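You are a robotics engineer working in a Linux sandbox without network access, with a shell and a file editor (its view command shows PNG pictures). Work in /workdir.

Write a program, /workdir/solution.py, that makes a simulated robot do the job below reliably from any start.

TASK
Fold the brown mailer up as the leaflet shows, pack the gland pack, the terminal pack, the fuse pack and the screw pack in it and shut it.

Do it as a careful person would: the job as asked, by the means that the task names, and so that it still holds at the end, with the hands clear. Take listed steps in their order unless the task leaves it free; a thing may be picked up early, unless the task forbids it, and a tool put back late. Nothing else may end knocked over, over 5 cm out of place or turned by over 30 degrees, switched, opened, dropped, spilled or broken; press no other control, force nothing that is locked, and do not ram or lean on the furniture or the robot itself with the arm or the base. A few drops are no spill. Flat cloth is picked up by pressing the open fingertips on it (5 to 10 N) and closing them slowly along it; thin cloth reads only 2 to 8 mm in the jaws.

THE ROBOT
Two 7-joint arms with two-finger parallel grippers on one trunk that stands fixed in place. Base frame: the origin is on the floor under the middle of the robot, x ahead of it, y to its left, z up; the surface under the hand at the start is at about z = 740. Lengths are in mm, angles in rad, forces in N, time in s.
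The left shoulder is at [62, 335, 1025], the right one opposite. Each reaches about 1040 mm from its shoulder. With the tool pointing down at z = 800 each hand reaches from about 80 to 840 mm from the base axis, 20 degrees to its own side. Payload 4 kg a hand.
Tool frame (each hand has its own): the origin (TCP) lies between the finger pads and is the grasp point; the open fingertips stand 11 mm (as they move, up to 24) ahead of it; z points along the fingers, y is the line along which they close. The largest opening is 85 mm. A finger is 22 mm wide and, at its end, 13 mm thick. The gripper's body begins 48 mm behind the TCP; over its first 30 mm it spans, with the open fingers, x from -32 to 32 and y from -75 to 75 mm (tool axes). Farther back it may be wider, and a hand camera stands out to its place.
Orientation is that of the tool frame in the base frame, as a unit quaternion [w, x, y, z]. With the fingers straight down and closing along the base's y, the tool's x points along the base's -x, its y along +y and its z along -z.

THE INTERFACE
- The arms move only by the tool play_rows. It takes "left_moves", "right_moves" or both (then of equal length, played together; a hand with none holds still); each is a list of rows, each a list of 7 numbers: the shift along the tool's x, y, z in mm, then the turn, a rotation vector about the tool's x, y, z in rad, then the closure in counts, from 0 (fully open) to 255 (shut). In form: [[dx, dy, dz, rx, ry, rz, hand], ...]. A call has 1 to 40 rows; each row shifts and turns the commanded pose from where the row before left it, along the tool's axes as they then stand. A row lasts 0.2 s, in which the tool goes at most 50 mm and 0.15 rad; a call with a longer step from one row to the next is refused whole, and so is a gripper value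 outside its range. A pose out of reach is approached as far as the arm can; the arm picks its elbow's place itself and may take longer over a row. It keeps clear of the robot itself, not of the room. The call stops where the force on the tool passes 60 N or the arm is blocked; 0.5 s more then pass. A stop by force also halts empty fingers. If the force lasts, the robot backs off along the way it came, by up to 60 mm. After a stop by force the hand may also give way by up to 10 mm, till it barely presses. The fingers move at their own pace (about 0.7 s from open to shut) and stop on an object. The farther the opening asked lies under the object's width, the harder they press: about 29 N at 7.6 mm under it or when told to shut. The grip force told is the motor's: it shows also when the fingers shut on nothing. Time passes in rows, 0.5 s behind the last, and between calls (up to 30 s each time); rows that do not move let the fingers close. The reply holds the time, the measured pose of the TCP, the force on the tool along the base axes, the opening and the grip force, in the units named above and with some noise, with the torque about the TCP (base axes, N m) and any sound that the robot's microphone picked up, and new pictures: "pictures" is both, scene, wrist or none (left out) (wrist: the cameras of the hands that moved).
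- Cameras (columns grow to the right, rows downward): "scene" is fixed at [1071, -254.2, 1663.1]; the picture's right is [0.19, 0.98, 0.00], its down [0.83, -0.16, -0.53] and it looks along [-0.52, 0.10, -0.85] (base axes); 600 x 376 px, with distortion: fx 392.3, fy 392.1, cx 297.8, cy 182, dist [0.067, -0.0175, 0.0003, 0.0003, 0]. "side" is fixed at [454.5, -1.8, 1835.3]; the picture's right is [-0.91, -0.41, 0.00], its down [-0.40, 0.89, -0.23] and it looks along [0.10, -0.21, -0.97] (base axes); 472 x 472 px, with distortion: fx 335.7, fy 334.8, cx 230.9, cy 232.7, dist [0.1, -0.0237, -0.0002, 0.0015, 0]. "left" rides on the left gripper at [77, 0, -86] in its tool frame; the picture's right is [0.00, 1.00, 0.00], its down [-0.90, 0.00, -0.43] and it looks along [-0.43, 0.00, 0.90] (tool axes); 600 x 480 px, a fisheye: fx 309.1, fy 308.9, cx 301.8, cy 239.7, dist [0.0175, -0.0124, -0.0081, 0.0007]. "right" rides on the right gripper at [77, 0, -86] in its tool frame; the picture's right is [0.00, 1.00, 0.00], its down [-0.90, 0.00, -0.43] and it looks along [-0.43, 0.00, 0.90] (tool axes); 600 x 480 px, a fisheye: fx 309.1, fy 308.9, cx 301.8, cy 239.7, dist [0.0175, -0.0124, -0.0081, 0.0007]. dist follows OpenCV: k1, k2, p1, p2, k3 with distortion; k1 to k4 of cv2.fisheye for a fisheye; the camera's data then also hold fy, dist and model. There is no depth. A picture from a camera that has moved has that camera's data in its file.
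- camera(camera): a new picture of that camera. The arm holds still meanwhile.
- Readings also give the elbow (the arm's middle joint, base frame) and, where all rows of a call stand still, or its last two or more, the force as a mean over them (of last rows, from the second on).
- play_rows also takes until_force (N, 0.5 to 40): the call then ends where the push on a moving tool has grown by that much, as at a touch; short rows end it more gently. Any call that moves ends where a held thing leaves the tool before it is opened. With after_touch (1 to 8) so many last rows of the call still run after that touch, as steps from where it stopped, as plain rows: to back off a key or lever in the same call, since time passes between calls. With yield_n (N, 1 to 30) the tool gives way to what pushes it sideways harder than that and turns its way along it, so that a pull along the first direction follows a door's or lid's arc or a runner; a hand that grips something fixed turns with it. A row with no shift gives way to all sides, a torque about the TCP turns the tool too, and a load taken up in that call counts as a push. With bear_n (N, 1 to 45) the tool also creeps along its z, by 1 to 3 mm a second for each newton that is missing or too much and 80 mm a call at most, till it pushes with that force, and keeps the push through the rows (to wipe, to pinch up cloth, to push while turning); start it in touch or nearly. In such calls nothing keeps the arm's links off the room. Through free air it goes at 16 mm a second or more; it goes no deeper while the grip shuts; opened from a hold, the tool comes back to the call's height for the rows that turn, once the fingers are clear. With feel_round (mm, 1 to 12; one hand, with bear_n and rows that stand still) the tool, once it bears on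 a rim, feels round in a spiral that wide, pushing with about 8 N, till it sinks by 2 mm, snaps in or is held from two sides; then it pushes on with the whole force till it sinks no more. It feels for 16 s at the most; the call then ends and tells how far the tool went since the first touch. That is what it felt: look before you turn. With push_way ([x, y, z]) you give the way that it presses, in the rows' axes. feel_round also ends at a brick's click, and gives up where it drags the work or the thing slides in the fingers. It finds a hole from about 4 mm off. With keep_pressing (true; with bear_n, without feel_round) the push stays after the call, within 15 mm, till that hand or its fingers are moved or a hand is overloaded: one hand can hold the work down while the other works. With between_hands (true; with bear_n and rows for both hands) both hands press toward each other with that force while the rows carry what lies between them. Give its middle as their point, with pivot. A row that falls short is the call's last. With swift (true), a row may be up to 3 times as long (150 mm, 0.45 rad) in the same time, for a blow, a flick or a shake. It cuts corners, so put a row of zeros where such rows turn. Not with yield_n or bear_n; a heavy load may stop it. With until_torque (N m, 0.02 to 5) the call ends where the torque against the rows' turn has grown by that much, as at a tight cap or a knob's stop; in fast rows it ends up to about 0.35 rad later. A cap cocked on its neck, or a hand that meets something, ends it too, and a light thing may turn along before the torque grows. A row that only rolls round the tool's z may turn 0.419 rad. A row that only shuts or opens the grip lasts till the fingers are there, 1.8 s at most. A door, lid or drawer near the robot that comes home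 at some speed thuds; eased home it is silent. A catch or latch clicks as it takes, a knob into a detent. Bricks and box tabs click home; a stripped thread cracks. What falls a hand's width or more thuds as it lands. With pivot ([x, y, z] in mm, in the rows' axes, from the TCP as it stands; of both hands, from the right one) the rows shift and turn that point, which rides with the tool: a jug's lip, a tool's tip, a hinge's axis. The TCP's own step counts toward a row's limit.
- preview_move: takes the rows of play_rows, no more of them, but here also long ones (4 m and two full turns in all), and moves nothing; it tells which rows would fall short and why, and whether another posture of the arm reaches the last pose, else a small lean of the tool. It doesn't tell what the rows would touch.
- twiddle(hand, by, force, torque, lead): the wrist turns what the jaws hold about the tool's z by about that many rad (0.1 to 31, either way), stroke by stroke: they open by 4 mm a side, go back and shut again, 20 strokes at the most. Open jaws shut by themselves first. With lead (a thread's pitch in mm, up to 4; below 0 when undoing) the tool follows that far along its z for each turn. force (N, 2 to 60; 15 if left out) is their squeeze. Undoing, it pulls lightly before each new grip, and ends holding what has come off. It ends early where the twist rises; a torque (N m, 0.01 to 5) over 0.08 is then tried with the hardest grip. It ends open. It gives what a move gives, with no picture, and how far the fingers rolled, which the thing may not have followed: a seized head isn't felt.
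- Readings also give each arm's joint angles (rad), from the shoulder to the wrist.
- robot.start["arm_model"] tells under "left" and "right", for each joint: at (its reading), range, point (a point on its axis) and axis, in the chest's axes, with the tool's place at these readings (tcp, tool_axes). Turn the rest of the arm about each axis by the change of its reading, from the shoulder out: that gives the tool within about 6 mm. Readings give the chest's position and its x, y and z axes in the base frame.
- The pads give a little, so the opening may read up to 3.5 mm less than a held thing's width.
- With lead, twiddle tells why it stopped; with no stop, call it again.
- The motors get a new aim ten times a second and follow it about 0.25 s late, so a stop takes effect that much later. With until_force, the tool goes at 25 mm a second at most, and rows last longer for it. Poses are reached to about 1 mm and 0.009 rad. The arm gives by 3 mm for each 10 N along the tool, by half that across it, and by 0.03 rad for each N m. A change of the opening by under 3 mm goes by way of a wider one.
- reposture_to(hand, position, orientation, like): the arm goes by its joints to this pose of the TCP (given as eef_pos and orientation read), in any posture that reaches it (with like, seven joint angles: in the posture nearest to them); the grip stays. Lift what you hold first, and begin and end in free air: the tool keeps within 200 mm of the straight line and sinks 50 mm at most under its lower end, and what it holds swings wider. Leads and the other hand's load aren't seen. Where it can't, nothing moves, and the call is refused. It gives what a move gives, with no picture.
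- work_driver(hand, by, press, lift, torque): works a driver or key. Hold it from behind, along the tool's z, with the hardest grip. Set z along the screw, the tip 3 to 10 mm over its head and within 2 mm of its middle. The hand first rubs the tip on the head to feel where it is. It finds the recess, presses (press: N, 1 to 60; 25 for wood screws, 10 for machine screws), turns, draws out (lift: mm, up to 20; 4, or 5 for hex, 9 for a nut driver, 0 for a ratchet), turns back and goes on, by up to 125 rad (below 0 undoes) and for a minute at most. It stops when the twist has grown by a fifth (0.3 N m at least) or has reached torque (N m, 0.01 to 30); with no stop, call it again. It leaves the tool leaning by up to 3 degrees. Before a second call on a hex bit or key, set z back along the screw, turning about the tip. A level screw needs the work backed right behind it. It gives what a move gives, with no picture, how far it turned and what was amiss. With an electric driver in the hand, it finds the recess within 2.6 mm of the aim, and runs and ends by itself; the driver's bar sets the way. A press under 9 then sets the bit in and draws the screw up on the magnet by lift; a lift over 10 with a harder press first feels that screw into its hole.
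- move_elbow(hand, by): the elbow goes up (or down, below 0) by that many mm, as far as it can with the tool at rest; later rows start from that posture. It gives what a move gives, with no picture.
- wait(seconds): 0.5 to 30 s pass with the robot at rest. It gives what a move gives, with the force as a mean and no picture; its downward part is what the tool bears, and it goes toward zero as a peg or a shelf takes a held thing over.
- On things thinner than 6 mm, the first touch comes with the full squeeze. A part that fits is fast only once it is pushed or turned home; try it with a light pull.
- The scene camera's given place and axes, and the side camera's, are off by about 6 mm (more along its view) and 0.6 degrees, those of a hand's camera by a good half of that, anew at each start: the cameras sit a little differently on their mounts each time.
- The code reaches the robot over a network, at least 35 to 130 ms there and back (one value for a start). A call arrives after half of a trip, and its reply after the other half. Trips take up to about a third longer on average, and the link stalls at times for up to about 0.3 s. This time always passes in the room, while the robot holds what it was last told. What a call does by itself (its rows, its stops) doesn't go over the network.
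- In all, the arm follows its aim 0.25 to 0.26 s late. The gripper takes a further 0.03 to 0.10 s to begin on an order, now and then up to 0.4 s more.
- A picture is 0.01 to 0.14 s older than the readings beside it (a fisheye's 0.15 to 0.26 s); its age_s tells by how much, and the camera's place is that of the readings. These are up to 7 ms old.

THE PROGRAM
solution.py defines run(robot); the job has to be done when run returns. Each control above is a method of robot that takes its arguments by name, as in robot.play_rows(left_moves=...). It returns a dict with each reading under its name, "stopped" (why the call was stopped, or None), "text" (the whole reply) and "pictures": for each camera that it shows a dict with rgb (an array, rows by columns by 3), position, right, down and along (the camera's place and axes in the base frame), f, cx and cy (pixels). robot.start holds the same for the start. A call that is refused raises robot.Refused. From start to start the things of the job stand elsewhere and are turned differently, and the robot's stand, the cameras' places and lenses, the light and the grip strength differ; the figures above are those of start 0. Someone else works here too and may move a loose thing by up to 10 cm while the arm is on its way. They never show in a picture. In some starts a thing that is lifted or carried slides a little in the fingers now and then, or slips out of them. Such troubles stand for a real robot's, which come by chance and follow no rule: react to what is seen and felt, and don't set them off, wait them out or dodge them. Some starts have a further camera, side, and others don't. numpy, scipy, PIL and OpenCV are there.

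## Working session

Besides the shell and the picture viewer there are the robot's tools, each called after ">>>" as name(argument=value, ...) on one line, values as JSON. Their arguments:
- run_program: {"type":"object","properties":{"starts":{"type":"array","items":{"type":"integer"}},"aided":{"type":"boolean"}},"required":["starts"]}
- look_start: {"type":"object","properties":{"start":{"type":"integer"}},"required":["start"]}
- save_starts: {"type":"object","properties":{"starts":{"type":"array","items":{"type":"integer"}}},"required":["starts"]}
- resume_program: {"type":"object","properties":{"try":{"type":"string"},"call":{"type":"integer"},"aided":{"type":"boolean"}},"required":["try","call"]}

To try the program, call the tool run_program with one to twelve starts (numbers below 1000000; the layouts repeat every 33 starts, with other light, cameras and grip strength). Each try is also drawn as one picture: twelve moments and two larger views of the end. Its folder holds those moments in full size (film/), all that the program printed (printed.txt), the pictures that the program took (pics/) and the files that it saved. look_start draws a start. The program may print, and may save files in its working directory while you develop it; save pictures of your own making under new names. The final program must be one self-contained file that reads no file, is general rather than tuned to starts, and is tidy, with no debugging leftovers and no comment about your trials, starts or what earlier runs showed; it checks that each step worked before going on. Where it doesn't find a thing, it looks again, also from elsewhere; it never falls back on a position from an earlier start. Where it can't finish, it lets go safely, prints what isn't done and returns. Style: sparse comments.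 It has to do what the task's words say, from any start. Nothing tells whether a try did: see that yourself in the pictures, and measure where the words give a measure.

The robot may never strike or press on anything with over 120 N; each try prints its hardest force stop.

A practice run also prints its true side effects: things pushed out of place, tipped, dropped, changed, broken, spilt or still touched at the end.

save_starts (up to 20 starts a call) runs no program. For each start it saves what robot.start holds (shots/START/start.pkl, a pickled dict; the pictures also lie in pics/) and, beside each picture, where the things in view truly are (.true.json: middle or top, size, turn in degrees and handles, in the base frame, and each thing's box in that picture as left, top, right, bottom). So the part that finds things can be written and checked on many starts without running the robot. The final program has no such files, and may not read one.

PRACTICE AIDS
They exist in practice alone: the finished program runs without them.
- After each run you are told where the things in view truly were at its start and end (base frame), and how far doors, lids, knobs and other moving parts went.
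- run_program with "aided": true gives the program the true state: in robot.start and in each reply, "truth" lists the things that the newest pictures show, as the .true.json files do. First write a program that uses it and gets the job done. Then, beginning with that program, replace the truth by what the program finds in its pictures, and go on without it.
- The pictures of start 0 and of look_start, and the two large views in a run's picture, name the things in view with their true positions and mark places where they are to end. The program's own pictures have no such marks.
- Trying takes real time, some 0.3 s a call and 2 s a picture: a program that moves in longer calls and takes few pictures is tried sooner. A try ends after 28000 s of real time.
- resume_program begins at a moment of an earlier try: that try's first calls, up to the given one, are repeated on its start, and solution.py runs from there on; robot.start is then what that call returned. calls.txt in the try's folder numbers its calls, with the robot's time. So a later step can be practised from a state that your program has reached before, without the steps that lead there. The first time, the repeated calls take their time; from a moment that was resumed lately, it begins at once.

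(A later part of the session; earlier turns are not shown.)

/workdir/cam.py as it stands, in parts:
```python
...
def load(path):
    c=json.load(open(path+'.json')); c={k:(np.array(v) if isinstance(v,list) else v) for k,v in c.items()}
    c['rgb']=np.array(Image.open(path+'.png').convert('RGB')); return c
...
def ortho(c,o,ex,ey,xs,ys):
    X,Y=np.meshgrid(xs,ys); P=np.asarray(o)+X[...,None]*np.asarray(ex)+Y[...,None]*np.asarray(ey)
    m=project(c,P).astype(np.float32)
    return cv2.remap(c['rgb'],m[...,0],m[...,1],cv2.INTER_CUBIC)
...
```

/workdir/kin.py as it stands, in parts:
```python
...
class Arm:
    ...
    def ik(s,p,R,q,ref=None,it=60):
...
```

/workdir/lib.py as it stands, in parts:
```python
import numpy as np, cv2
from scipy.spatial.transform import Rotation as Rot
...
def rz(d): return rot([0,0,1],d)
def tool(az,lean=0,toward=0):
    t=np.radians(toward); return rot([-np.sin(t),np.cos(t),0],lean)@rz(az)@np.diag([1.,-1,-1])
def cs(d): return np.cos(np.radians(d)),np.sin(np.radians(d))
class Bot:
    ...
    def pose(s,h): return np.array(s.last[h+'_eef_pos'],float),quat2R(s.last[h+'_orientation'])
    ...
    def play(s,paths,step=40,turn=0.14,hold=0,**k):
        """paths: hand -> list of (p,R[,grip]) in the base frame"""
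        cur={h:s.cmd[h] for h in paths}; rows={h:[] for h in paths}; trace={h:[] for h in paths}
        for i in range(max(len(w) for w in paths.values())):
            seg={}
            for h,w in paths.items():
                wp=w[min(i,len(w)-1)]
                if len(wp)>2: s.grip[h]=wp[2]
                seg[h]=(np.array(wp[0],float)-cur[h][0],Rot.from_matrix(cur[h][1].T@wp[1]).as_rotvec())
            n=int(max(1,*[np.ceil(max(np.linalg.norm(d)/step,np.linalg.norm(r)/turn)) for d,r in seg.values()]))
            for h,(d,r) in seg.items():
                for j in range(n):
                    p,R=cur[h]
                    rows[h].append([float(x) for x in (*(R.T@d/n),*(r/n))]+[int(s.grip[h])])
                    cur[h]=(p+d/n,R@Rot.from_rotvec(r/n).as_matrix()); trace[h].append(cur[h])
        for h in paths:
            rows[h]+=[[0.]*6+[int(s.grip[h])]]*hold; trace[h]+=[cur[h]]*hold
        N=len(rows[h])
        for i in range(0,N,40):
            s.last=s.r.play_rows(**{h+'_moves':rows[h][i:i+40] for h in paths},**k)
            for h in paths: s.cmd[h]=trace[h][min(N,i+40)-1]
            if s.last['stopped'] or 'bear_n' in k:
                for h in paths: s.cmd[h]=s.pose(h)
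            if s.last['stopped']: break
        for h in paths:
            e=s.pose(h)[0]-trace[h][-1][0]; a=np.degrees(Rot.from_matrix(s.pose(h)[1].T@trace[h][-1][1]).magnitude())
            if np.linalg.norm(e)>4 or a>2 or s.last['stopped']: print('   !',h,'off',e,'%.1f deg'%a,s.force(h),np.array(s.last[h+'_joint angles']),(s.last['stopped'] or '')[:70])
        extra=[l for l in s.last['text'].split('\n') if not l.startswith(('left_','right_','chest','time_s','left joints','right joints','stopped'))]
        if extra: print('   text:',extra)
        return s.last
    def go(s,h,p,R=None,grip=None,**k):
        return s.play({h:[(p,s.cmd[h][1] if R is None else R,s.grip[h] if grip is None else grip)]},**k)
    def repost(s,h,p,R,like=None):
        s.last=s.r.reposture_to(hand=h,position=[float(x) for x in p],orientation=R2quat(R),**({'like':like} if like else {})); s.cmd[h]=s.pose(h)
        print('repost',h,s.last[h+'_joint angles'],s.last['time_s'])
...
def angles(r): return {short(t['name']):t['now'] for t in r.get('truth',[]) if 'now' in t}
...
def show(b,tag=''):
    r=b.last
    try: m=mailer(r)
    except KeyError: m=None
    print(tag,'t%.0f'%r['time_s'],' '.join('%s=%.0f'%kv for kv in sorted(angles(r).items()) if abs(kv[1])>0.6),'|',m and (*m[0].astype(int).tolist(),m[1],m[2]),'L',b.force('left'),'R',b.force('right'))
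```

```bash
cd /workdir; d=$(ls -d runs/* | tail -1); cat $d/printed.txt
```

```text
repost left [0.075, 0.602, -0.501, 1.676, -0.183, 0.771, -0.246] 8.9
repost right [1.25, 0.267, 0.534, 2.059, -0.176, 0.86, -0.719] 19.2
   ! left off [-0.3 -0.7  6.1] 0.2 deg [0.1 0.4 1.5] [ 0.   0.9 -0.5  1.8 -0.2  0.4 -0.1] stopped in row 5 (left hand): the force on the tool changed by as much
[-0.3 -0.7  6.1]
hold t24  | (437, -39, 741, -96.0, 0) L [-2.   1.6  8.6] R [ 0.2 -0.1  0.1]
table -2.6000000000000227
[287.6 -82.6 765. ]
   ! right off [-1.9  0.   0.1] 0.3 deg [0.2 0.6 0.6] [ 1.   0.6  0.3  2.2 -0.5  0.4 -0.5] stopped in row 13 (right hand): the force on the tool changed by as mu
edge t31  | (441, -40, 741, -95.0, 0) L [0.4 0.2 2.6] R [0.2 0.6 0.6]
edge at [  60.2 -121.9    0.8]
a3 t32  | (441, -40, 741, -95.0, 0) L [0.7 0.2 2.5] R [-0.1 -0.   0.3]
a6 t33  | (441, -40, 741, -95.0, 0) L [0.4 0.4 2.5] R [ 0.  -0.   0.1]
a10 t34  | (441, -40, 741, -95.0, 0) L [1.3 0.2 2.3] R [0.1 0.  0.2]
a15 t36  | (441, -40, 741, -95.0, 0) L [0.8 0.2 2.3] R [0.1 0.2 0.1]
a20 t37  | (441, -40, 741, -95.0, 0) L [0.9 0.2 2.1] R [ 0.2  0.  -0.3]
a30 t39  | (441, -40, 741, -95.0, 0) L [0.7 0.  2.4] R [-0.1 -0.2 -0.2]
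top60 t41  | (441, -40, 741, -95.0, 0) L [0.6 0.1 1.9] R [-0.1 -0.   0.3]
  back50 t43  | (441, -40, 741, -95.0, 0) L [ 0.6 -0.1  2. ] R [-0.  -0.2 -0.1]
  back40 t44  | (441, -40, 741, -95.0, 0) L [0.6 0.2 2. ] R [ 0.1 -0.4  0.1]
  back30 t46  | (441, -40, 741, -95.0, 0) L [0.7 0.2 2.3] R [ 0.   0.  -0.2]
top90 t49  | (441, -40, 741, -95.0, 0) L [ 0.7 -0.1  2.1] R [ 0.2 -0.1 -0.2]
  back80 t50  | (441, -40, 741, -95.0, 0) L [ 0.1 -0.1  2.3] R [-0.2  0.1 -0.1]
  back70 t52  | (441, -40, 741, -95.0, 0) L [ 0.3 -0.2  2.2] R [-0.1  0.2 -0. ]
  back60 t54  | (441, -40, 741, -95.0, 0) L [0.6 0.2 2.3] R [-0.2  0.1  0. ]
  back45 t56  | (441, -40, 741, -95.0, 0) L [ 0.5 -0.1  2. ] R [-0.1  0.1 -0. ]
  back30 t58  | (441, -40, 741, -95.0, 0) L [0.3 0.1 2. ] R [ 0.1 -0.1  0. ]
top120 t61  | (441, -40, 741, -95.0, 0) L [ 0.3 -0.1  2.2] R [0.2 0.1 0.1]
  back110 t62  | (441, -40, 741, -95.0, 0) L [0.3 0.3 2.4] R [ 0.   0.1 -0.1]
  back100 t64  | (441, -40, 741, -95.0, 0) L [0.1 0.3 2.1] R [-0.2  0.1  0.2]
  back90 t66  | (441, -40, 741, -95.0, 0) L [ 0.2 -0.1  2.2] R [-0.   0.2 -0.1]
  back75 t68  | (441, -40, 741, -95.0, 0) L [0.2 0.  2.3] R [-0.3 -0.1 -0.1]
  back60 t70  | (441, -40, 741, -95.0, 0) L [0.1 0.2 2.4] R [-0.2 -0.  -0.5]
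top150 t73  | (441, -40, 741, -95.0, 0) L [ 0.1 -0.1  2.1] R [ 0.2 -0.1 -0.5]
  back140 t74  | (441, -40, 741, -95.0, 0) L [ 0.2 -0.   2.2] R [ 0.2 -0.  -0.1]
  back130 t76  | (441, -40, 741, -95.0, 0) L [0.1 0.1 2.5] R [-0.3  0.3 -0.1]
  back120 t78  | (441, -40, 741, -95.0, 0) L [ 0.5 -0.3  2.5] R [-0.1  0.1 -0.2]
  back105 t80  | (441, -40, 741, -95.0, 0) L [0.3 0.  2.5] R [-0.1 -0.  -0. ]
  back90 t82  | (441, -40, 741, -95.0, 0) L [0.1 0.  2.4] R [-0.1 -0.2  0.1]
5s t87  | (441, -40, 741, -95.0, 0) L [0.1 0.  2.2] R [-0.  0. -0.]
20s t103  | (441, -40, 741, -95.0, 0) L [ 0.2 -0.   2.2] R [ 0.1 -0.  -0. ]
```

View /workdir/runs/005_start14/film.png

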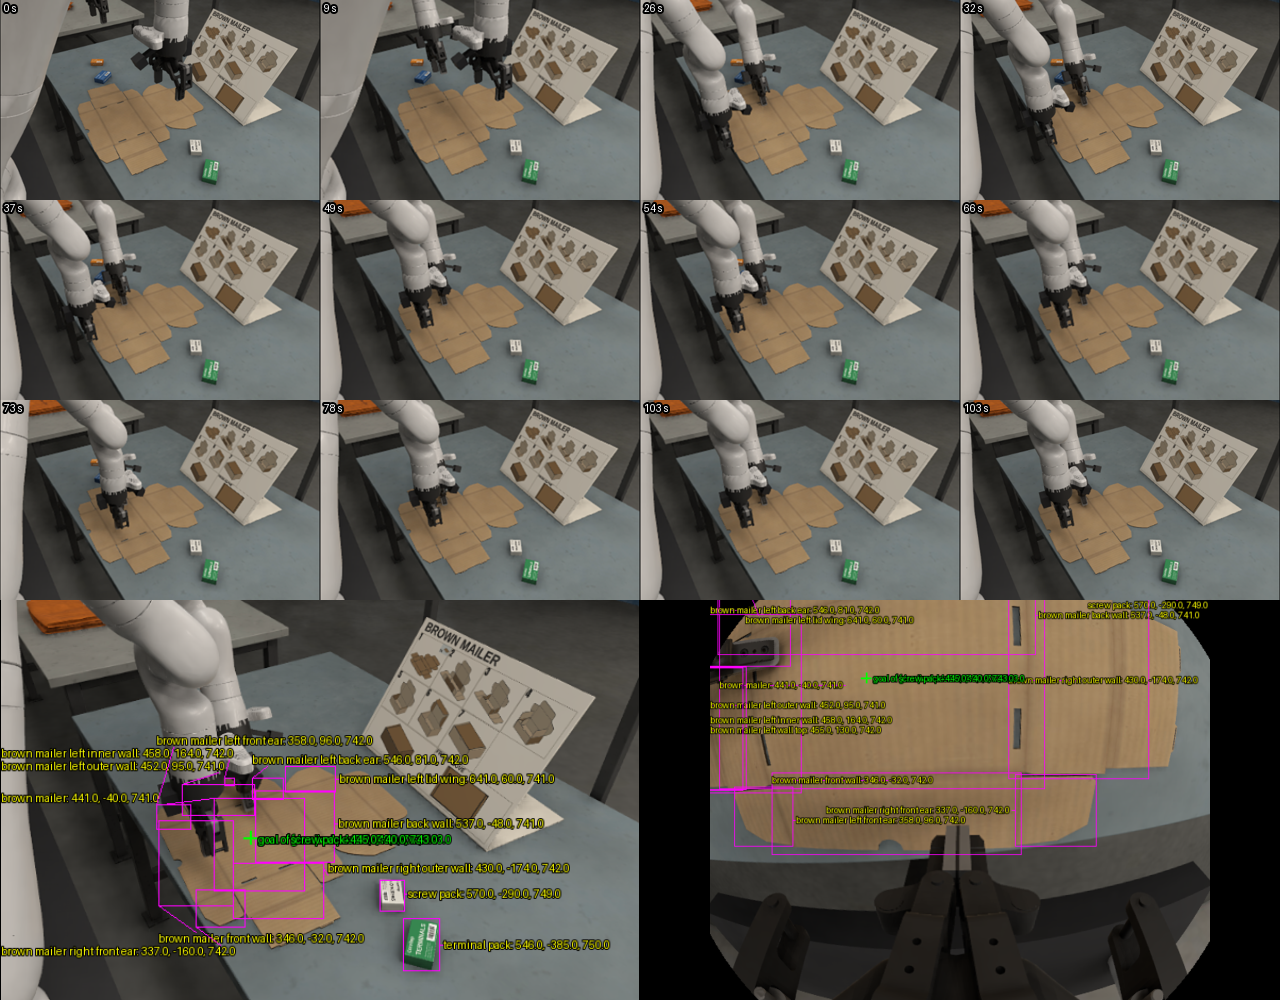

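```bash
cd /workdir; head -14 runs/005_start14/calls.txt; python3 -c "
from cam import *
ims=[]
for i in range(33):
    c=load(f'shots/{i}/pics/000_side'); xs=np.arange(-900,900,5.); ys=np.arange(1200,50,-5.)
    im=ortho(c,[0,0,740],[0,-1,0],[1,0,0],xs,ys)
    for x in (200,300,900): cv2.line(im,(0,(1200-x)//5),(360,(1200-x)//5),(255,0,0),1)
    cv2.putText(im,str(i),(5,20),0,.7,(255,255,0),2); ims.append(im)
ims+=[im*0]*2
Image.fromarray(np.vstack([np.hstack(ims[i:i+5]) for i in range(0,35,5)])).save('v/a.png')
"
```

```text
1 8.9 s reposture_to
2 19.2 s reposture_to
3 20.6 s play_rows
4 22.2 s play_rows
5 23.6 s play_rows
6 26.1 s play_rows
7 27.3 s play_rows
8 30.6 s play_rows
9 31.8 s play_rows
10 33.0 s play_rows
11 34.4 s play_rows
12 35.8 s play_rows
13 37.1 s play_rows
14 38.9 s play_rows
```

View /workdir/v/a.png

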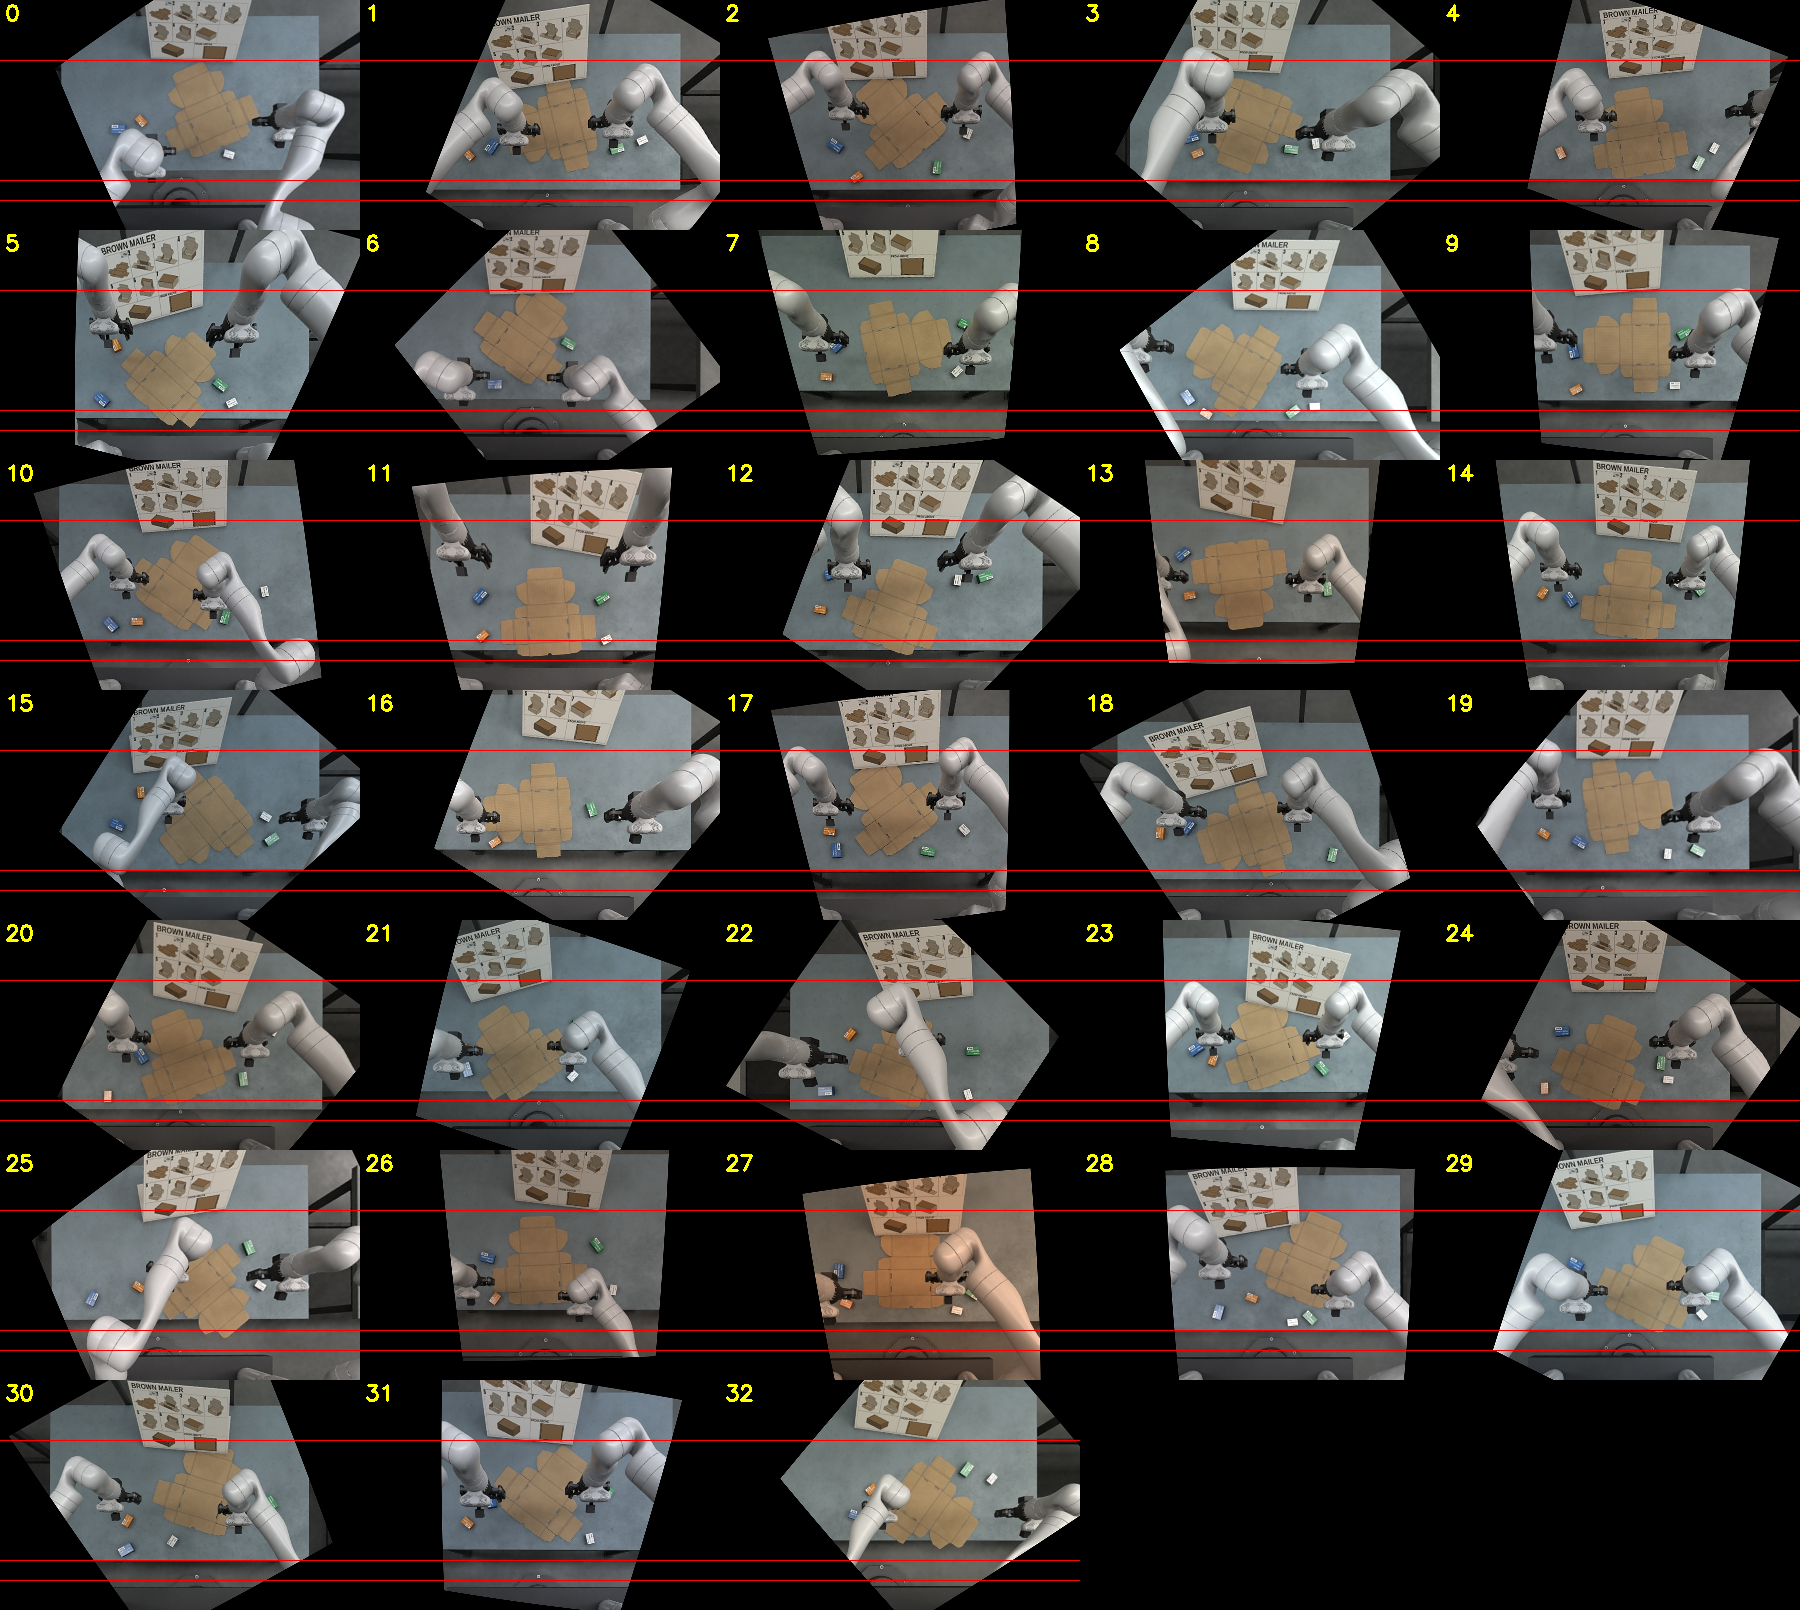

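```bash
cd /workdir
sed -i "s/    print(tag,'t%.0f'%r\['time_s'\],/    print(tag,'t%.0f\/%.0f'%(r['time_s'],time.time()-T0),/; s/^import numpy as np, cv2/import numpy as np, cv2, time\nT0=time.time()/" lib.py
cat > e1.py <<'E'
def run(robot):
    b=Bot(robot)
    c=np.array([353,-39,740.]); Q=rz(-86.2)
    W=lambda u,v,z: c+Q@[u,v,z]
    def tip(p,R,off=(0,0,24)): return W(*p)-Q@R@np.array(off), Q@R
    RL=tool(180); RR=tool(0)
    b.repost('left',*tip((-70,15,100),RL),like=[0.5,0.7,-0.2,2,0,0.5,-2])
    b.repost('right',*tip((200,0,100),RR),like=[0.5,0.8,0.5,1.8,-0.5,0.5,-1])
    b.play({'left':[(*tip((-70,10,6),RL,(0,0,11)),0)],'right':[(*tip((240,0,8),RR,(-11,0,24)),255)]})
    b.play({'left':[b.cmd['left']]},hold=5,bear_n=20,keep_pressing=True); show(b,'hold')
    b.go('right',tip((240,0,-3),RR,(-11,0,24))[0],step=2,until_force=2); show(b,'table')
    print(b.pose('right')[0])
    b.go('right',tip((240,0,0.5),RR,(-11,0,24))[0],hold=2); print(b.pose('right')[0])
    b.go('right',tip((228,0,0.5),RR,(-11,0,24))[0],step=1,until_force=5); show(b,'edge')
    e=Q.T@(b.pose('right')[0]-c)-[11,0,24]; print('edge at',e)
    b.go('right',tip((e[0]-0.8,0,0.5),RR,(-11,0,24))[0],hold=3); show(b,'push')
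    for a in (3,6,10,15,20,30,45):
        co,si=cs(a)
        b.go('right',tip((e[0]-0.8-61*(1-co)*1.3,0,0.5+61*si*0.9),RR,(-11,0,24))[0],step=3,hold=2); show(b,'a%d'%a)
    b.go('right',tip((260,0,60),RR,(-11,0,24))[0],hold=3); show(b,'rel')
    RR=tool(45)
    b.play({'right':[tip((200,-150,60),RR),tip((60,-150,30),tool(90)),tip((60,-145,-3),tool(90,20,-90))]},hold=3,pictures='scene'); show(b,'pre')
    def arc(a,r=52):
        co,si=cs(a); R=tool(90,max(0,min(20,45-a/2)),-90); return tip((60,-64-r*co-1.5*si,1.5+r*si-1.5*co),R,(11,0,24))
    b.play({'right':[tip((60,-130,-4),tool(90,20,-90),(11,0,24)),tip((60,-121,-4),tool(90,20,-90),(11,0,24)),arc(10,58)]},hold=2,step=10); show(b,'under')
    a0=20
    for top in (50,90,120,150):
        b.play({'right':[arc(a) for a in range(a0,top+1,10)]},hold=3); show(b,'top%d'%top)
        for back in (15,30,50):
            if top-back<15: break
            b.play({'right':[arc(a) for a in range(top-back+10,top-back-1,-5)]},hold=3); show(b,'  back%d'%(top-back)); a0=(top-back)//10*10
    b.play({'right':[arc(a) for a in (80,60,40)]},hold=3); show(b,'away')
    b.last=robot.wait(seconds=8); show(b,'8s')
E
cat lib.py e1.py > solution.py
```

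```text
(no output)
```

>>> run_program(starts=[11], aided=true)

```text
start 11: the program ran to its end; ended at 97 s after 35 calls; force stops 0; side effects: kit box is still touched; picture: runs/006_start11/film.png
truly, at the start (base frame, mm): brown mailer middle [353.0, -39.0, 741.0], turned -86.0 degrees; gland pack middle [514.0, 294.0, 751.0], turned -42.0 degrees; brown mailer inside top [357.0, -39.0, 743.0], turned -86.0 degrees; terminal pack middle [503.0, -305.0, 750.0], turned -57.0 degrees; fuse pack middle [317.0, 282.0, 749.0], turned 132.0 degrees; screw pack middle [300.0, -326.0, 749.0], turned 117.0 degrees; brown mailer left lid wing middle [535.0, 88.0, 741.0], turned to 0.0 degrees (shut 90.0, open 0.0); brown mailer left back ear middle [438.0, 95.0, 741.0], turned to 0.0 degrees (shut 90.0, open 0.0); brown mailer left inner wall middle [339.0, 164.0, 741.0], turned to 0.0 degrees (shut 90.0, open 0.0); brown mailer left wall top middle [342.0, 130.0, 741.0], turned to 0.0 degrees (shut 90.0, open 0.0); brown mailer right inner wall middle [366.0, -243.0, 741.0], turned to 0.0 degrees (shut 90.0, open 0.0); brown mailer left outer wall middle [344.0, 95.0, 741.0], turned to 0.0 degrees (shut 90.0, open 0.0); brown mailer right wall top middle [364.0, -209.0, 741.0], turned to 0.0 degrees (shut 90.0, open 0.0); brown mailer right back ear middle [455.0, -162.0, 741.0], turned to 0.0 degrees (shut 90.0, open 0.0); brown mailer right outer wall middle [361.0, -174.0, 741.0], turned to 0.0 degrees (shut 90.0, open 0.0); brown mailer right lid wing middle [551.0, -142.0, 741.0], turned to 0.0 degrees (shut 90.0, open 0.0)
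truly, at the end (base frame, mm): brown mailer middle [353.0, -38.0, 741.0], turned -86.0 degrees; gland pack middle [514.0, 294.0, 751.0], turned -42.0 degrees; brown mailer inside top [357.0, -38.0, 743.0], turned -86.0 degrees; terminal pack middle [503.0, -305.0, 750.0], turned -57.0 degrees; fuse pack middle [317.0, 282.0, 749.0], turned 132.0 degrees; screw pack middle [300.0, -326.0, 749.0], turned 117.0 degrees; brown mailer left outer wall middle [345.0, 97.0, 742.0], turned to 0.1 degrees (shut 90.0, open 0.0); brown mailer left wall top middle [342.0, 132.0, 742.0], turned to -0.0 degrees (shut 90.0, open 0.0); brown mailer left back ear middle [439.0, 97.0, 742.0], turned to 0.1 degrees (shut 90.0, open 0.0); brown mailer back wall middle [449.0, -32.0, 741.0], turned to 0.0 degrees (shut 90.0, open 0.0); brown mailer left front ear middle [251.0, 84.0, 742.0], turned to 0.2 degrees (shut 90.0, open 0.0); brown mailer front wall middle [258.0, -44.0, 742.0], turned to 0.1 degrees (shut 90.0, open 0.0); brown mailer left inner wall middle [340.0, 166.0, 742.0], turned to -0.0 degrees (shut 90.0, open 0.0); brown mailer right inner wall middle [366.0, -242.0, 743.0], turned to 3.8 degrees (shut 90.0, open 0.0); brown mailer right wall top middle [364.0, -207.0, 742.0], turned to -1.3 degrees (shut 90.0, open 0.0); brown mailer right front ear middle [268.0, -172.0, 742.0], turned to 0.0 degrees (shut 90.0, open 0.0)
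truly, parts that move: brown mailer left lid wing turns from 90 (shut) to 0 (open) degrees: 0 at the start, 0 to 0 on the way, 0 at the end; brown mailer left back ear turns from 90 (shut) to 0 (open) degrees: 0 at the start, 0 to 0.1 on the way, 0.1 at the end; brown mailer left inner wall turns from 90 (shut) to 0 (open) degrees: 0 at the start, 0 to 0 on the way, -0 at the end; brown mailer left wall top turns from 90 (shut) to 0 (open) degrees: 0 at the start, 0 to 0 on the way, -0 at the end; brown mailer right inner wall turns from 90 (shut) to 0 (open) degrees: 0 at the start, 0 to 13.2 on the way, 3.8 at the end; brown mailer left outer wall turns from 90 (shut) to 0 (open) degrees: 0 at the start, 0 to 0.1 on the way, 0.1 at the end; brown mailer right wall top turns from 90 (shut) to 0 (open) degrees: 0 at the start, -1.3 to 12.5 on the way, -1.3 at the end; brown mailer right back ear turns from 90 (shut) to 0 (open) degrees: 0 at the start, 0 to 0 on the way, 0 at the end
, -86.0, 0) L [-1.4  4.3 20.2] R [ 0.2 -0.  -0.1]
   ! right off [  40.  -221.    40.3] 60.3 deg [-0.1  0.5  0.2] [-1.1  1.1 -1.6  2.3  0.9  1.2 -2. ] 
  back75 t66/133 rIW=4 rWT=-1 | (353, -38, 741, -86.0, 0) L [-1.2  4.2 20. ] R [-0.1  0.5  0.2]
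   ! right off [  44.5 -206.5   46. ] 60.2 deg [ 0.   0.5 -0.2] [-1.   0.9 -1.6  2.4  1.   1.1 -2.2] 
  back60 t68/137 rIW=4 rWT=-1 | (353, -38, 741, -86.0, 0) L [-1.2  4.  20. ] R [ 0.   0.5 -0.2]
   ! right off [  49.2 -189.8   51.7] 60.2 deg [-0.1 -0.   0. ] [-0.8  0.9 -1.6  2.4  1.1  1.  -2.4] 
  back40 t69/141 rIW=4 rWT=-1 | (353, -38, 741, -86.0, 0) L [-1.5  3.8 20.4] R [-0.1 -0.   0. ]
   ! right off [  20.5 -254.6   25.2] 60.3 deg [ 0.  -0.3  0.1] [-1.2  1.2 -1.6  2.1  0.9  1.3 -1.8] 
top120 t72/149 rIW=4 rWT=-1 | (353, -38, 741, -86.0, 0) L [-1.3  3.8 19.7] R [ 0.  -0.3  0.1]
   ! right off [  27.6 -246.1   30. ] 60.3 deg [0.3 0.1 0.1] [-1.1  1.2 -1.6  2.1  0.9  1.3 -1.8] 
  back105 t74/153 rIW=4 rWT=-1 | (353, -38, 741, -86.0, 0) L [-1.1  4.  20.4] R [0.3 0.1 0.1]
   ! right off [  33.5 -235.4   34.5] 60.3 deg [-0.5  0.1  0. ] [-1.1  1.2 -1.6  2.2  0.9  1.3 -1.8] 
  back90 t76/156 rIW=4 rWT=-1 | (353, -38, 741, -86.0, 0) L [-1.1  4.1 19.9] R [-0.5  0.1  0. ]
   ! right off [  41.2 -215.9   42.8] 60.3 deg [-0.2  0.2 -0.1] [-1.1  1.  -1.6  2.3  0.9  1.2 -2.1] 
  back70 t78/159 rIW=4 rWT=-1 | (353, -38, 741, -86.0, 0) L [-0.9  3.9 20. ] R [-0.2  0.2 -0.1]
   ! right off [   8.7 -265.8   20.9] 60.1 deg [ 0.1 -0.2 -0.3] [-1.1  1.3 -1.5  2.1  1.   1.3 -1.8] 
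top150 t81/167 rIW=4 rWT=-1 | (353, -38, 741, -86.0, 0) L [-1.3  3.7 19.9] R [ 0.1 -0.2 -0.3]
   ! right off [  14.  -261.7   22.8] 60.1 deg [-0.1 -0.1  0.7] [-1.2  1.2 -1.6  2.1  0.9  1.3 -1.8] 
  back135 t82/170 rIW=4 rWT=-1 | (353, -38, 741, -86.0, 0) L [-1.3  3.6 20. ] R [-0.1 -0.1  0.7]
   ! right off [  21.2 -255.5   25.6] 60.1 deg [ 0.  -0.1  0.1] [-1.2  1.2 -1.6  2.1  0.9  1.3 -1.8] 
  back120 t84/174 rIW=4 rWT=-1 | (353, -38, 741, -86.0, 0) L [-1.4  3.4 20. ] R [ 0.  -0.1  0.1]
   ! right off [  29.4 -242.4   31.2] 60.1 deg [ 0. -0. -0.] [-1.1  1.2 -1.6  2.1  0.9  1.3 -1.8] 
  back100 t86/178 rIW=4 rWT=-1 | (353, -38, 741, -86.0, 0) L [-1.3  3.5 19.7] R [ 0. -0. -0.]
   ! right off [  48.5 -189.6   51.7] 60.2 deg [ 0.4  0.5 -0.3] [-0.8  0.8 -1.6  2.5  1.   1.  -2.4] 
away t88/182 rIW=4 rWT=-1 | (353, -38, 741, -86.0, 0) L [-1.2  3.3 19.7] R [ 0.4  0.5 -0.3]
8s t96/195 rIW=4 rWT=-1 | (353, -38, 741, -86.0, 0) L [-1.3  3.4 19.8] R [ 0.  -0.1 -0. ]
```

```bash
cd /workdir; d=$(ls -d runs/* | tail -1); head -22 $d/printed.txt
```

```text
repost left [0.813, 0.496, 0.056, 1.854, -0.04, 0.789, -2.372] 15.2
repost right [0.874, 0.374, 0.757, 2.201, -0.401, 0.705, -1.344] 26.9
   ! left off [ 0.7  1.3 -3.9] 0.1 deg [-2.5  3.3 15.9] [ 0.8  0.7  0.   1.9 -0.1  0.5 -2.4] 
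hold t30/37  | (353, -39, 741, -86.0, 0) L [-2.5  3.3 15.9] R [-0.2  0.1  0.1]
   ! right off [-0.7 -0.1  2.9] 0.4 deg [-0.3  0.1 -0.9] [ 0.4  0.6  0.4  2.3 -0.7  0.4 -0.9] stopped in row 6 (right hand): the force on the tool changed by as muc
table t32/41  | (353, -39, 741, -86.0, 0) L [-3.4  3.4 19.7] R [-0.3  0.1 -0.9]
[ 368.9 -289.5  763.9]
[ 370.  -289.7  764.3]
   ! right off [ 0.9 -6.4  0.6] 0.1 deg [ 1.  -0.3  0.2] [ 0.5  0.6  0.4  2.3 -0.7  0.4 -0.9] stopped in row 10 (right hand): the force on the tool changed by as mu
edge t36/51  | (353, -39, 741, -86.0, 0) L [-2.7  3.5 20.3] R [ 1.  -0.3  0.2]
edge at [234.5   0.4   1.1]
push t37/55  | (353, -39, 741, -86.0, 0) L [-2.9  3.8 19.7] R [ 0.5 -2.6  1.4]
a3 t38/59 rOW=1 | (353, -39, 741, -86.0, 0) L [-2.6  3.6 20. ] R [ 0.6 -3.1 -0.3]
a6 t39/63 rOW=2 | (353, -39, 741, -86.0, 0) L [-3.   3.8 19.6] R [ 0.5 -2.7  0.3]
a10 t41/67 rIW=1 rOW=3 rWT=2 | (353, -39, 741, -86.0, 0) L [-3.   3.9 20.3] R [ 0.3 -5.1 -0.1]
a15 t42/71 rIW=2 rOW=4 rWT=3 | (353, -39, 741, -86.0, 0) L [-2.7  3.5 19.9] R [ 0.3 -4.5  0.1]
a20 t44/75 rIW=4 rOW=3 rWT=5 | (353, -39, 741, -86.0, 0) L [-2.6  4.1 20.4] R [-0.2 -7.3  0.7]
   ! right off [ 0.7 -5.2  0.1] 0.6 deg [  0.4 -11.7   3.3] [ 0.6  0.5  0.6  2.3 -0.6  0.5 -1. ] 
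a30 t45/80 rIW=13 rWT=12 | (353, -39, 741, -86.0, 0) L [-2.7  4.  20.1] R [  0.4 -11.7   3.3]
a45 t48/86 rIW=4 rWT=-1 | (353, -37, 741, -86.0, 0) L [-1.1  4.2 19.3] R [-0.1 -0.  -0. ]
rel t49/89 rIW=4 rWT=-1 | (353, -37, 741, -86.0, 0) L [-1.8  4.2 19.7] R [ 0.1 -0.5  0.5]
   ! right off [  54.6 -155.7   63.3] 60.2 deg [ 0.4 -0.4  0.8] [-0.5  0.5 -1.1  2.5  0.9  0.6 -2.3] 
```

```bash
cd /workdir; python3 - <<'E'
s=open('lib.py').read()
s=s.replace("        extra=[l","            if np.linalg.norm(e)>25 and not s.last['stopped'] and 'bear_n' not in k: raise RuntimeError('short '+s.last['text'][-600:])\n        extra=[l")
open('lib.py','w').write(s)
E
cat > e1.py <<'E'
def run(robot):
    b=Bot(robot)
    c=np.array([559,-3,740.]); Q=rz(-87)
    W=lambda u,v,z: c+Q@[u,v,z]
    def tip(p,R,off=(0,0,24)): return W(*p)-Q@R@np.array(off), Q@R
    RL=tool(180,20,180); RR=tool(90)
    b.repost('left',*tip((-75,10,100),RL),like=[0.,0.9,-0.5,1.6,0,0.7,-2])
    b.repost('right',*tip((60,-140,100),RR),like=[0.5,0.8,0.5,1.8,-0.5,0.5,0])
    E=(11,0,24)
    b.play({'left':[(*tip((-80,10,5),RL,(11,0,11)),0)],'right':[(*tip((60,-131,3),RR,E),255)]})
    b.play({'left':[b.cmd['left']]},hold=5,bear_n=20,keep_pressing=True,pictures='wrist'); show(b,'hold')
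    b.go('right',tip((60,-131,0.5),RR,E)[0],hold=2); print(b.pose('right')[0])
    b.go('right',tip((60,-120,0.5),RR,E)[0],step=1,until_force=4); show(b,'edge')
    e=Q.T@(b.pose('right')[0]-c)+[0,11,-24]; print('edge at',e)
    try:
        b.play({'right':[b.cmd['right']]},hold=4,bear_n=6,push_way=[1,0,0]); show(b,'push')
        for i in range(3):
            b.go('right',b.cmd['right'][0]+[0,0,7],step=1.5,bear_n=5,push_way=[1,0,0]); show(b,'up'); print(Q.T@(b.pose('right')[0]-c)+[0,11,-24])
    except robot.Refused as x:
        print('refused',x)
        for a in (0,5,10,20):
            co,si=cs(a)
            b.go('right',tip((60,e[1]+1.2+63*(1-co),0.5+63*si),RR,E)[0],step=3,hold=3); show(b,'a%d'%a)
    def arc(a,r=56):
        co,si=cs(a); return tip((60,-64-r*co-1.5*si,1.5+r*si-1.5*co),RR,E)
    a0=30
    for top in (50,90,120,150):
        b.play({'right':[arc(a) for a in range(a0,top+1,10)]},hold=3); show(b,'top%d'%top)
        for back in (10,25,45):
            if top-back<20: break
            b.play({'right':[arc(a) for a in range(top-back+10,top-back-1,-5)]},hold=3); show(b,'  back%d'%(top-back)); a0=(top-back)//10*10
    b.play({'right':[arc(a) for a in (80,60,40)]},hold=3); show(b,'away')
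    b.last=robot.wait(seconds=8); show(b,'8s')
E
cat lib.py e1.py > solution.py
```

```text
(no output)
```

>>> run_program(starts=[26], aided=true)

```text
start 26: the program ran to its end; ended at 76 s after 27 calls; force stops 0; side effects: kit box is still touched; picture: runs/007_start26/film.png
truly, at the start (base frame, mm): brown mailer middle [559.0, -3.0, 741.0], turned -87.0 degrees; gland pack middle [658.0, 256.0, 751.0], turned 76.0 degrees; brown mailer inside top [563.0, -3.0, 743.0], turned -87.0 degrees; terminal pack middle [720.0, -285.0, 750.0], turned 37.0 degrees; fuse pack middle [457.0, 219.0, 749.0], turned 143.0 degrees; screw pack middle [498.0, -364.0, 749.0], turned 169.0 degrees; brown mailer left inner wall middle [550.0, 201.0, 742.0], turned to 0.0 degrees (shut 90.0, open 0.0); brown mailer left wall top middle [552.0, 167.0, 742.0], turned to 0.0 degrees (shut 90.0, open 0.0); brown mailer left front ear middle [459.0, 121.0, 742.0], turned to 0.0 degrees (shut 90.0, open 0.0); brown mailer left outer wall middle [553.0, 132.0, 741.0], turned to 0.0 degrees (shut 90.0, open 0.0); brown mailer right front ear middle [471.0, -136.0, 742.0], turned to -0.0 degrees (shut 90.0, open 0.0); brown mailer left back ear middle [648.0, 129.0, 741.0], turned to 0.0 degrees (shut 90.0, open 0.0); brown mailer right wall top middle [567.0, -173.0, 742.0], turned to 0.0 degrees (shut 90.0, open 0.0); brown mailer right outer wall middle [565.0, -138.0, 742.0], turned to 0.0 degrees (shut 90.0, open 0.0); brown mailer right inner wall middle [568.0, -207.0, 742.0], turned to 0.0 degrees (shut 90.0, open 0.0); brown mailer front wall middle [464.0, -7.0, 742.0], turned to 0.0 degrees (shut 90.0, open 0.0)
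truly, at the end (base frame, mm): brown mailer middle [566.0, -7.0, 741.0], turned -86.0 degrees; gland pack middle [658.0, 256.0, 751.0], turned 76.0 degrees; brown mailer inside top [570.0, -7.0, 743.0], turned -86.0 degrees; terminal pack middle [720.0, -285.0, 750.0], turned 37.0 degrees; fuse pack middle [457.0, 219.0, 749.0], turned 143.0 degrees; screw pack middle [498.0, -364.0, 749.0], turned 169.0 degrees; brown mailer left outer wall middle [556.0, 128.0, 742.0], turned to 0.0 degrees (shut 90.0, open 0.0); brown mailer front wall middle [471.0, -14.0, 742.0], turned to 0.4 degrees (shut 90.0, open 0.0); brown mailer right front ear middle [480.0, -142.0, 742.0], turned to 0.0 degrees (shut 90.0, open 0.0); brown mailer left wall top middle [554.0, 162.0, 742.0], turned to -0.0 degrees (shut 90.0, open 0.0); brown mailer left back ear middle [651.0, 128.0, 742.0], turned to 0.0 degrees (shut 90.0, open 0.0); brown mailer back wall middle [661.0, -1.0, 741.0], turned to 0.0 degrees (shut 90.0, open 0.0); brown mailer left front ear middle [463.0, 115.0, 742.0], turned to 0.0 degrees (shut 90.0, open 0.0); brown mailer left inner wall middle [552.0, 197.0, 742.0], turned to -0.0 degrees (shut 90.0, open 0.0); brown mailer right outer wall middle [575.0, -142.0, 741.0], turned to -0.0 degrees (shut 90.0, open 0.0); brown mailer right wall top middle [577.0, -177.0, 742.0], turned to 0.0 degrees (shut 90.0, open 0.0)
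truly, parts that move: brown mailer left inner wall turns from 90 (shut) to 0 (open) degrees: 0 at the start, 0 to 0 on the way, -0 at the end; brown mailer left wall top turns from 90 (shut) to 0 (open) degrees: 0 at the start, 0 to 0 on the way, -0 at the end; brown mailer left front ear turns from 90 (shut) to 0 (open) degrees: 0 at the start, 0 to 0 on the way, 0 at the end; brown mailer left outer wall turns from 90 (shut) to 0 (open) degrees: 0 at the start, 0 to 0 on the way, 0 at the end; brown mailer right front ear turns from 90 (shut) to 0 (open) degrees: -0 at the start, -0 to -0 on the way, 0 at the end; brown mailer left back ear turns from 90 (shut) to 0 (open) degrees: 0 at the start, 0 to 0 on the way, 0 at the end; brown mailer right wall top turns from 90 (shut) to 0 (open) degrees: 0 at the start, 0 to 0 on the way, 0 at the end; brown mailer right outer wall turns from 90 (shut) to 0 (open) degrees: 0 at the start, 0 to 0.1 on the way, -0 at the end
, 1.513, 0.044, 0.792, -1.99] 13.8
repost right [0.846, 0.545, 0.33, 1.792, -0.223, 0.838, -0.356] 22.7
   ! left off [ 3.5 -3.4 -3. ] 0.4 deg [-2.7  4.8 15. ] [ 0.   1.  -0.5  1.5  0.1  0.6 -2. ] 
hold t26/35  | (560, -5, 741, -87.0, 0) L [-2.7  4.8 15. ] R [ 0.1  0.  -0.1]
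[420.1 -69.9 764.4]
   ! right off [-3.9 -0.8  0.9] 0.6 deg [-0.3  0.1 -0.4] [ 0.8  0.7  0.2  1.8 -0.3  0.6 -0.3] stopped in row 11 (right hand): the force on the tool changed by as mu
edge t30/44  | (562, -6, 741, -87.0, 0) L [-2.2  4.1 17.7] R [-0.3  0.1 -0.4]
edge at [  60.6 -124.     1.4]
push t31/49  | (564, -6, 741, -86.0, 0) L [-2.1  4.3 19.1] R [-4.  -1.   1.1]
up t33/52 F=4 | (565, -6, 741, -86.0, 0) L [-2.4  3.8 18.9] R [-3.3 -1.5 -1.7]
[  61.2 -119.8    5.9]
   ! right off [6.5 1.5 2.4] 0.5 deg [0.5 0.2 0.1] [ 0.8  0.7  0.3  1.8 -0.3  0.7 -0.3] 
up t34/55  | (565, -7, 741, -86.0, 0) L [-1.6  3.6 19. ] R [0.5 0.2 0.1]
[  60.1 -113.2   15.3]
   ! right off [10.2  0.5 -0.6] 0.0 deg [-0.6  0.  -0.3] [ 0.8  0.7  0.3  1.8 -0.3  0.7 -0.3] 
up t36/57  | (565, -7, 741, -86.0, 0) L [-1.5  3.1 19.3] R [-0.6  0.  -0.3]
[  60.1 -103.    21.7]
top50 t38/61  | (565, -7, 741, -86.0, 0) L [-1.3  2.8 18.4] R [0.3 0.1 0.3]
  back40 t39/63  | (565, -7, 741, -86.0, 0) L [-1.4  2.9 19.1] R [ 0.1 -0.3 -0.1]
  back25 t41/66  | (565, -7, 741, -86.0, 0) L [-2.6  4.1 20.8] R [ 0.2  0.1 -0.1]
top90 t44/71  | (565, -7, 741, -86.0, 0) L [-2.3  3.5 20.6] R [0.2 0.  0. ]
  back80 t46/75  | (565, -7, 741, -86.0, 0) L [-2.2  3.5 20.9] R [-0.1 -0.1 -0.1]
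  back65 t47/77  | (565, -7, 741, -86.0, 0) L [-2.2  3.2 20.6] R [-0.1 -0.1 -0.1]
  back45 t49/80  | (565, -7, 741, -86.0, 0) L [-2.2  3.4 20.6] R [-0.   0.  -0.1]
top120 t52/85  | (566, -7, 741, -86.0, 0) L [-2.5  3.5 20.8] R [ 0.2 -0.  -0.1]
  back110 t54/87  | (566, -7, 741, -86.0, 0) L [-2.5  3.2 20.9] R [-0.1 -0.1 -0.1]
  back95 t56/91  | (566, -7, 741, -86.0, 0) L [-2.1  3.5 20.6] R [-0.1 -0.2  0. ]
  back75 t58/94  | (566, -7, 741, -86.0, 0) L [-2.4  3.2 21. ] R [-0.1 -0.2  0. ]
top150 t60/98  | (566, -7, 741, -86.0, 0) L [-2.2  3.3 20.4] R [-0.   0.2 -0.3]
  back140 t62/102  | (566, -7, 741, -86.0, 0) L [-2.3  3.2 20.7] R [-0.1 -0.1  0.3]
  back125 t64/105  | (566, -7, 741, -86.0, 0) L [-2.   3.4 20.8] R [0.1 0.1 0. ]
  back105 t66/108  | (566, -7, 741, -86.0, 0) L [-2.4  3.1 20.5] R [-0.2  0.2 -0. ]
away t68/111  | (566, -7, 741, -86.0, 0) L [-2.4  3.3 20.5] R [ 0.1  0.1 -0.2]
8s t76/119  | (566, -7, 741, -86.0, 0) L [-2.   3.  20.4] R [-0.  0.  0.]
```

```bash
cd /workdir; d=$(ls -d runs/* | tail -1); head -22 $d/printed.txt
```

```text
repost left [-0.028, 0.773, -0.522, 1.513, 0.044, 0.792, -1.99] 13.8
repost right [0.846, 0.545, 0.33, 1.792, -0.223, 0.838, -0.356] 22.7
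   ! left off [ 3.5 -3.4 -3. ] 0.4 deg [-2.7  4.8 15. ] [ 0.   1.  -0.5  1.5  0.1  0.6 -2. ] 
hold t26/35  | (560, -5, 741, -87.0, 0) L [-2.7  4.8 15. ] R [ 0.1  0.  -0.1]
[420.1 -69.9 764.4]
   ! right off [-3.9 -0.8  0.9] 0.6 deg [-0.3  0.1 -0.4] [ 0.8  0.7  0.2  1.8 -0.3  0.6 -0.3] stopped in row 11 (right hand): the force on the tool changed by as mu
edge t30/44  | (562, -6, 741, -87.0, 0) L [-2.2  4.1 17.7] R [-0.3  0.1 -0.4]
edge at [  60.6 -124.     1.4]
push t31/49  | (564, -6, 741, -86.0, 0) L [-2.1  4.3 19.1] R [-4.  -1.   1.1]
up t33/52 F=4 | (565, -6, 741, -86.0, 0) L [-2.4  3.8 18.9] R [-3.3 -1.5 -1.7]
[  61.2 -119.8    5.9]
   ! right off [6.5 1.5 2.4] 0.5 deg [0.5 0.2 0.1] [ 0.8  0.7  0.3  1.8 -0.3  0.7 -0.3] 
up t34/55  | (565, -7, 741, -86.0, 0) L [-1.6  3.6 19. ] R [0.5 0.2 0.1]
[  60.1 -113.2   15.3]
   ! right off [10.2  0.5 -0.6] 0.0 deg [-0.6  0.  -0.3] [ 0.8  0.7  0.3  1.8 -0.3  0.7 -0.3] 
up t36/57  | (565, -7, 741, -86.0, 0) L [-1.5  3.1 19.3] R [-0.6  0.  -0.3]
[  60.1 -103.    21.7]
top50 t38/61  | (565, -7, 741, -86.0, 0) L [-1.3  2.8 18.4] R [0.3 0.1 0.3]
  back40 t39/63  | (565, -7, 741, -86.0, 0) L [-1.4  2.9 19.1] R [ 0.1 -0.3 -0.1]
  back25 t41/66  | (565, -7, 741, -86.0, 0) L [-2.6  4.1 20.8] R [ 0.2  0.1 -0.1]
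top90 t44/71  | (565, -7, 741, -86.0, 0) L [-2.3  3.5 20.6] R [0.2 0.  0. ]
  back80 t46/75  | (565, -7, 741, -86.0, 0) L [-2.2  3.5 20.9] R [-0.1 -0.1 -0.1]
```

```bash
cd /workdir; cat > e1.py <<'E'
def run(robot):
    b=Bot(robot)
    c=np.array([559,-3,740.]); Q=rz(-87)
    W=lambda u,v,z: c+Q@[u,v,z]
    def tip(p,R,off=(0,0,24)): return W(*p)-Q@R@np.array(off), Q@R
    RL=tool(180,10,180); RR=tool(90)
    E=(11,0,24)
    def pos(): print('      L',Q.T@(b.pose('left')[0]-c),'R',Q.T@(b.pose('right')[0]-c)+[0,11,-24])
    b.play({'left':[(*tip((-80,10,5),RL,(11,0,11)),0)],'right':[(*tip((60,-131,0.3),RR,E),255)]},hold=2); pos()
    b.go('left',tip((-80,10,-8),RL,(11,0,11))[0],step=4,hold=3); show(b,'hold'); pos()
    b.go('right',tip((60,-126,0.),RR,E)[0],step=2,hold=3); show(b,'push'); pos()
    b.go('right',tip((60,-124,0.),RR,E)[0],step=2,hold=3); show(b,'push'); pos()
    for a in (8,16,30):
        co,si=cs(a)
        b.go('right',tip((60,-64-60*co,60*si),RR,E)[0],step=5,hold=3); show(b,'a%d'%a); pos()
    if angles(b.last).get('F',0)<15: return
    def arc(a,r=56):
        co,si=cs(a); return tip((60,-64-r*co-1.5*si,1.5+r*si-1.5*co),RR,E)
    a0=30
    for top in (50,90,120,150):
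        b.play({'right':[arc(a) for a in range(a0,top+1,10)]},hold=3); show(b,'top%d'%top)
        for back in (10,25,45):
            if top-back<20: break
            b.play({'right':[arc(a) for a in range(top-back+10,top-back-1,-5)]},hold=3); show(b,'  back%d'%(top-back)); a0=(top-back)//10*10
    b.play({'right':[arc(a) for a in (80,60,40)]},hold=3); show(b,'away')
    b.last=robot.wait(seconds=8); show(b,'8s')
E
cat lib.py e1.py > solution.py
```

```text
(no output)
```

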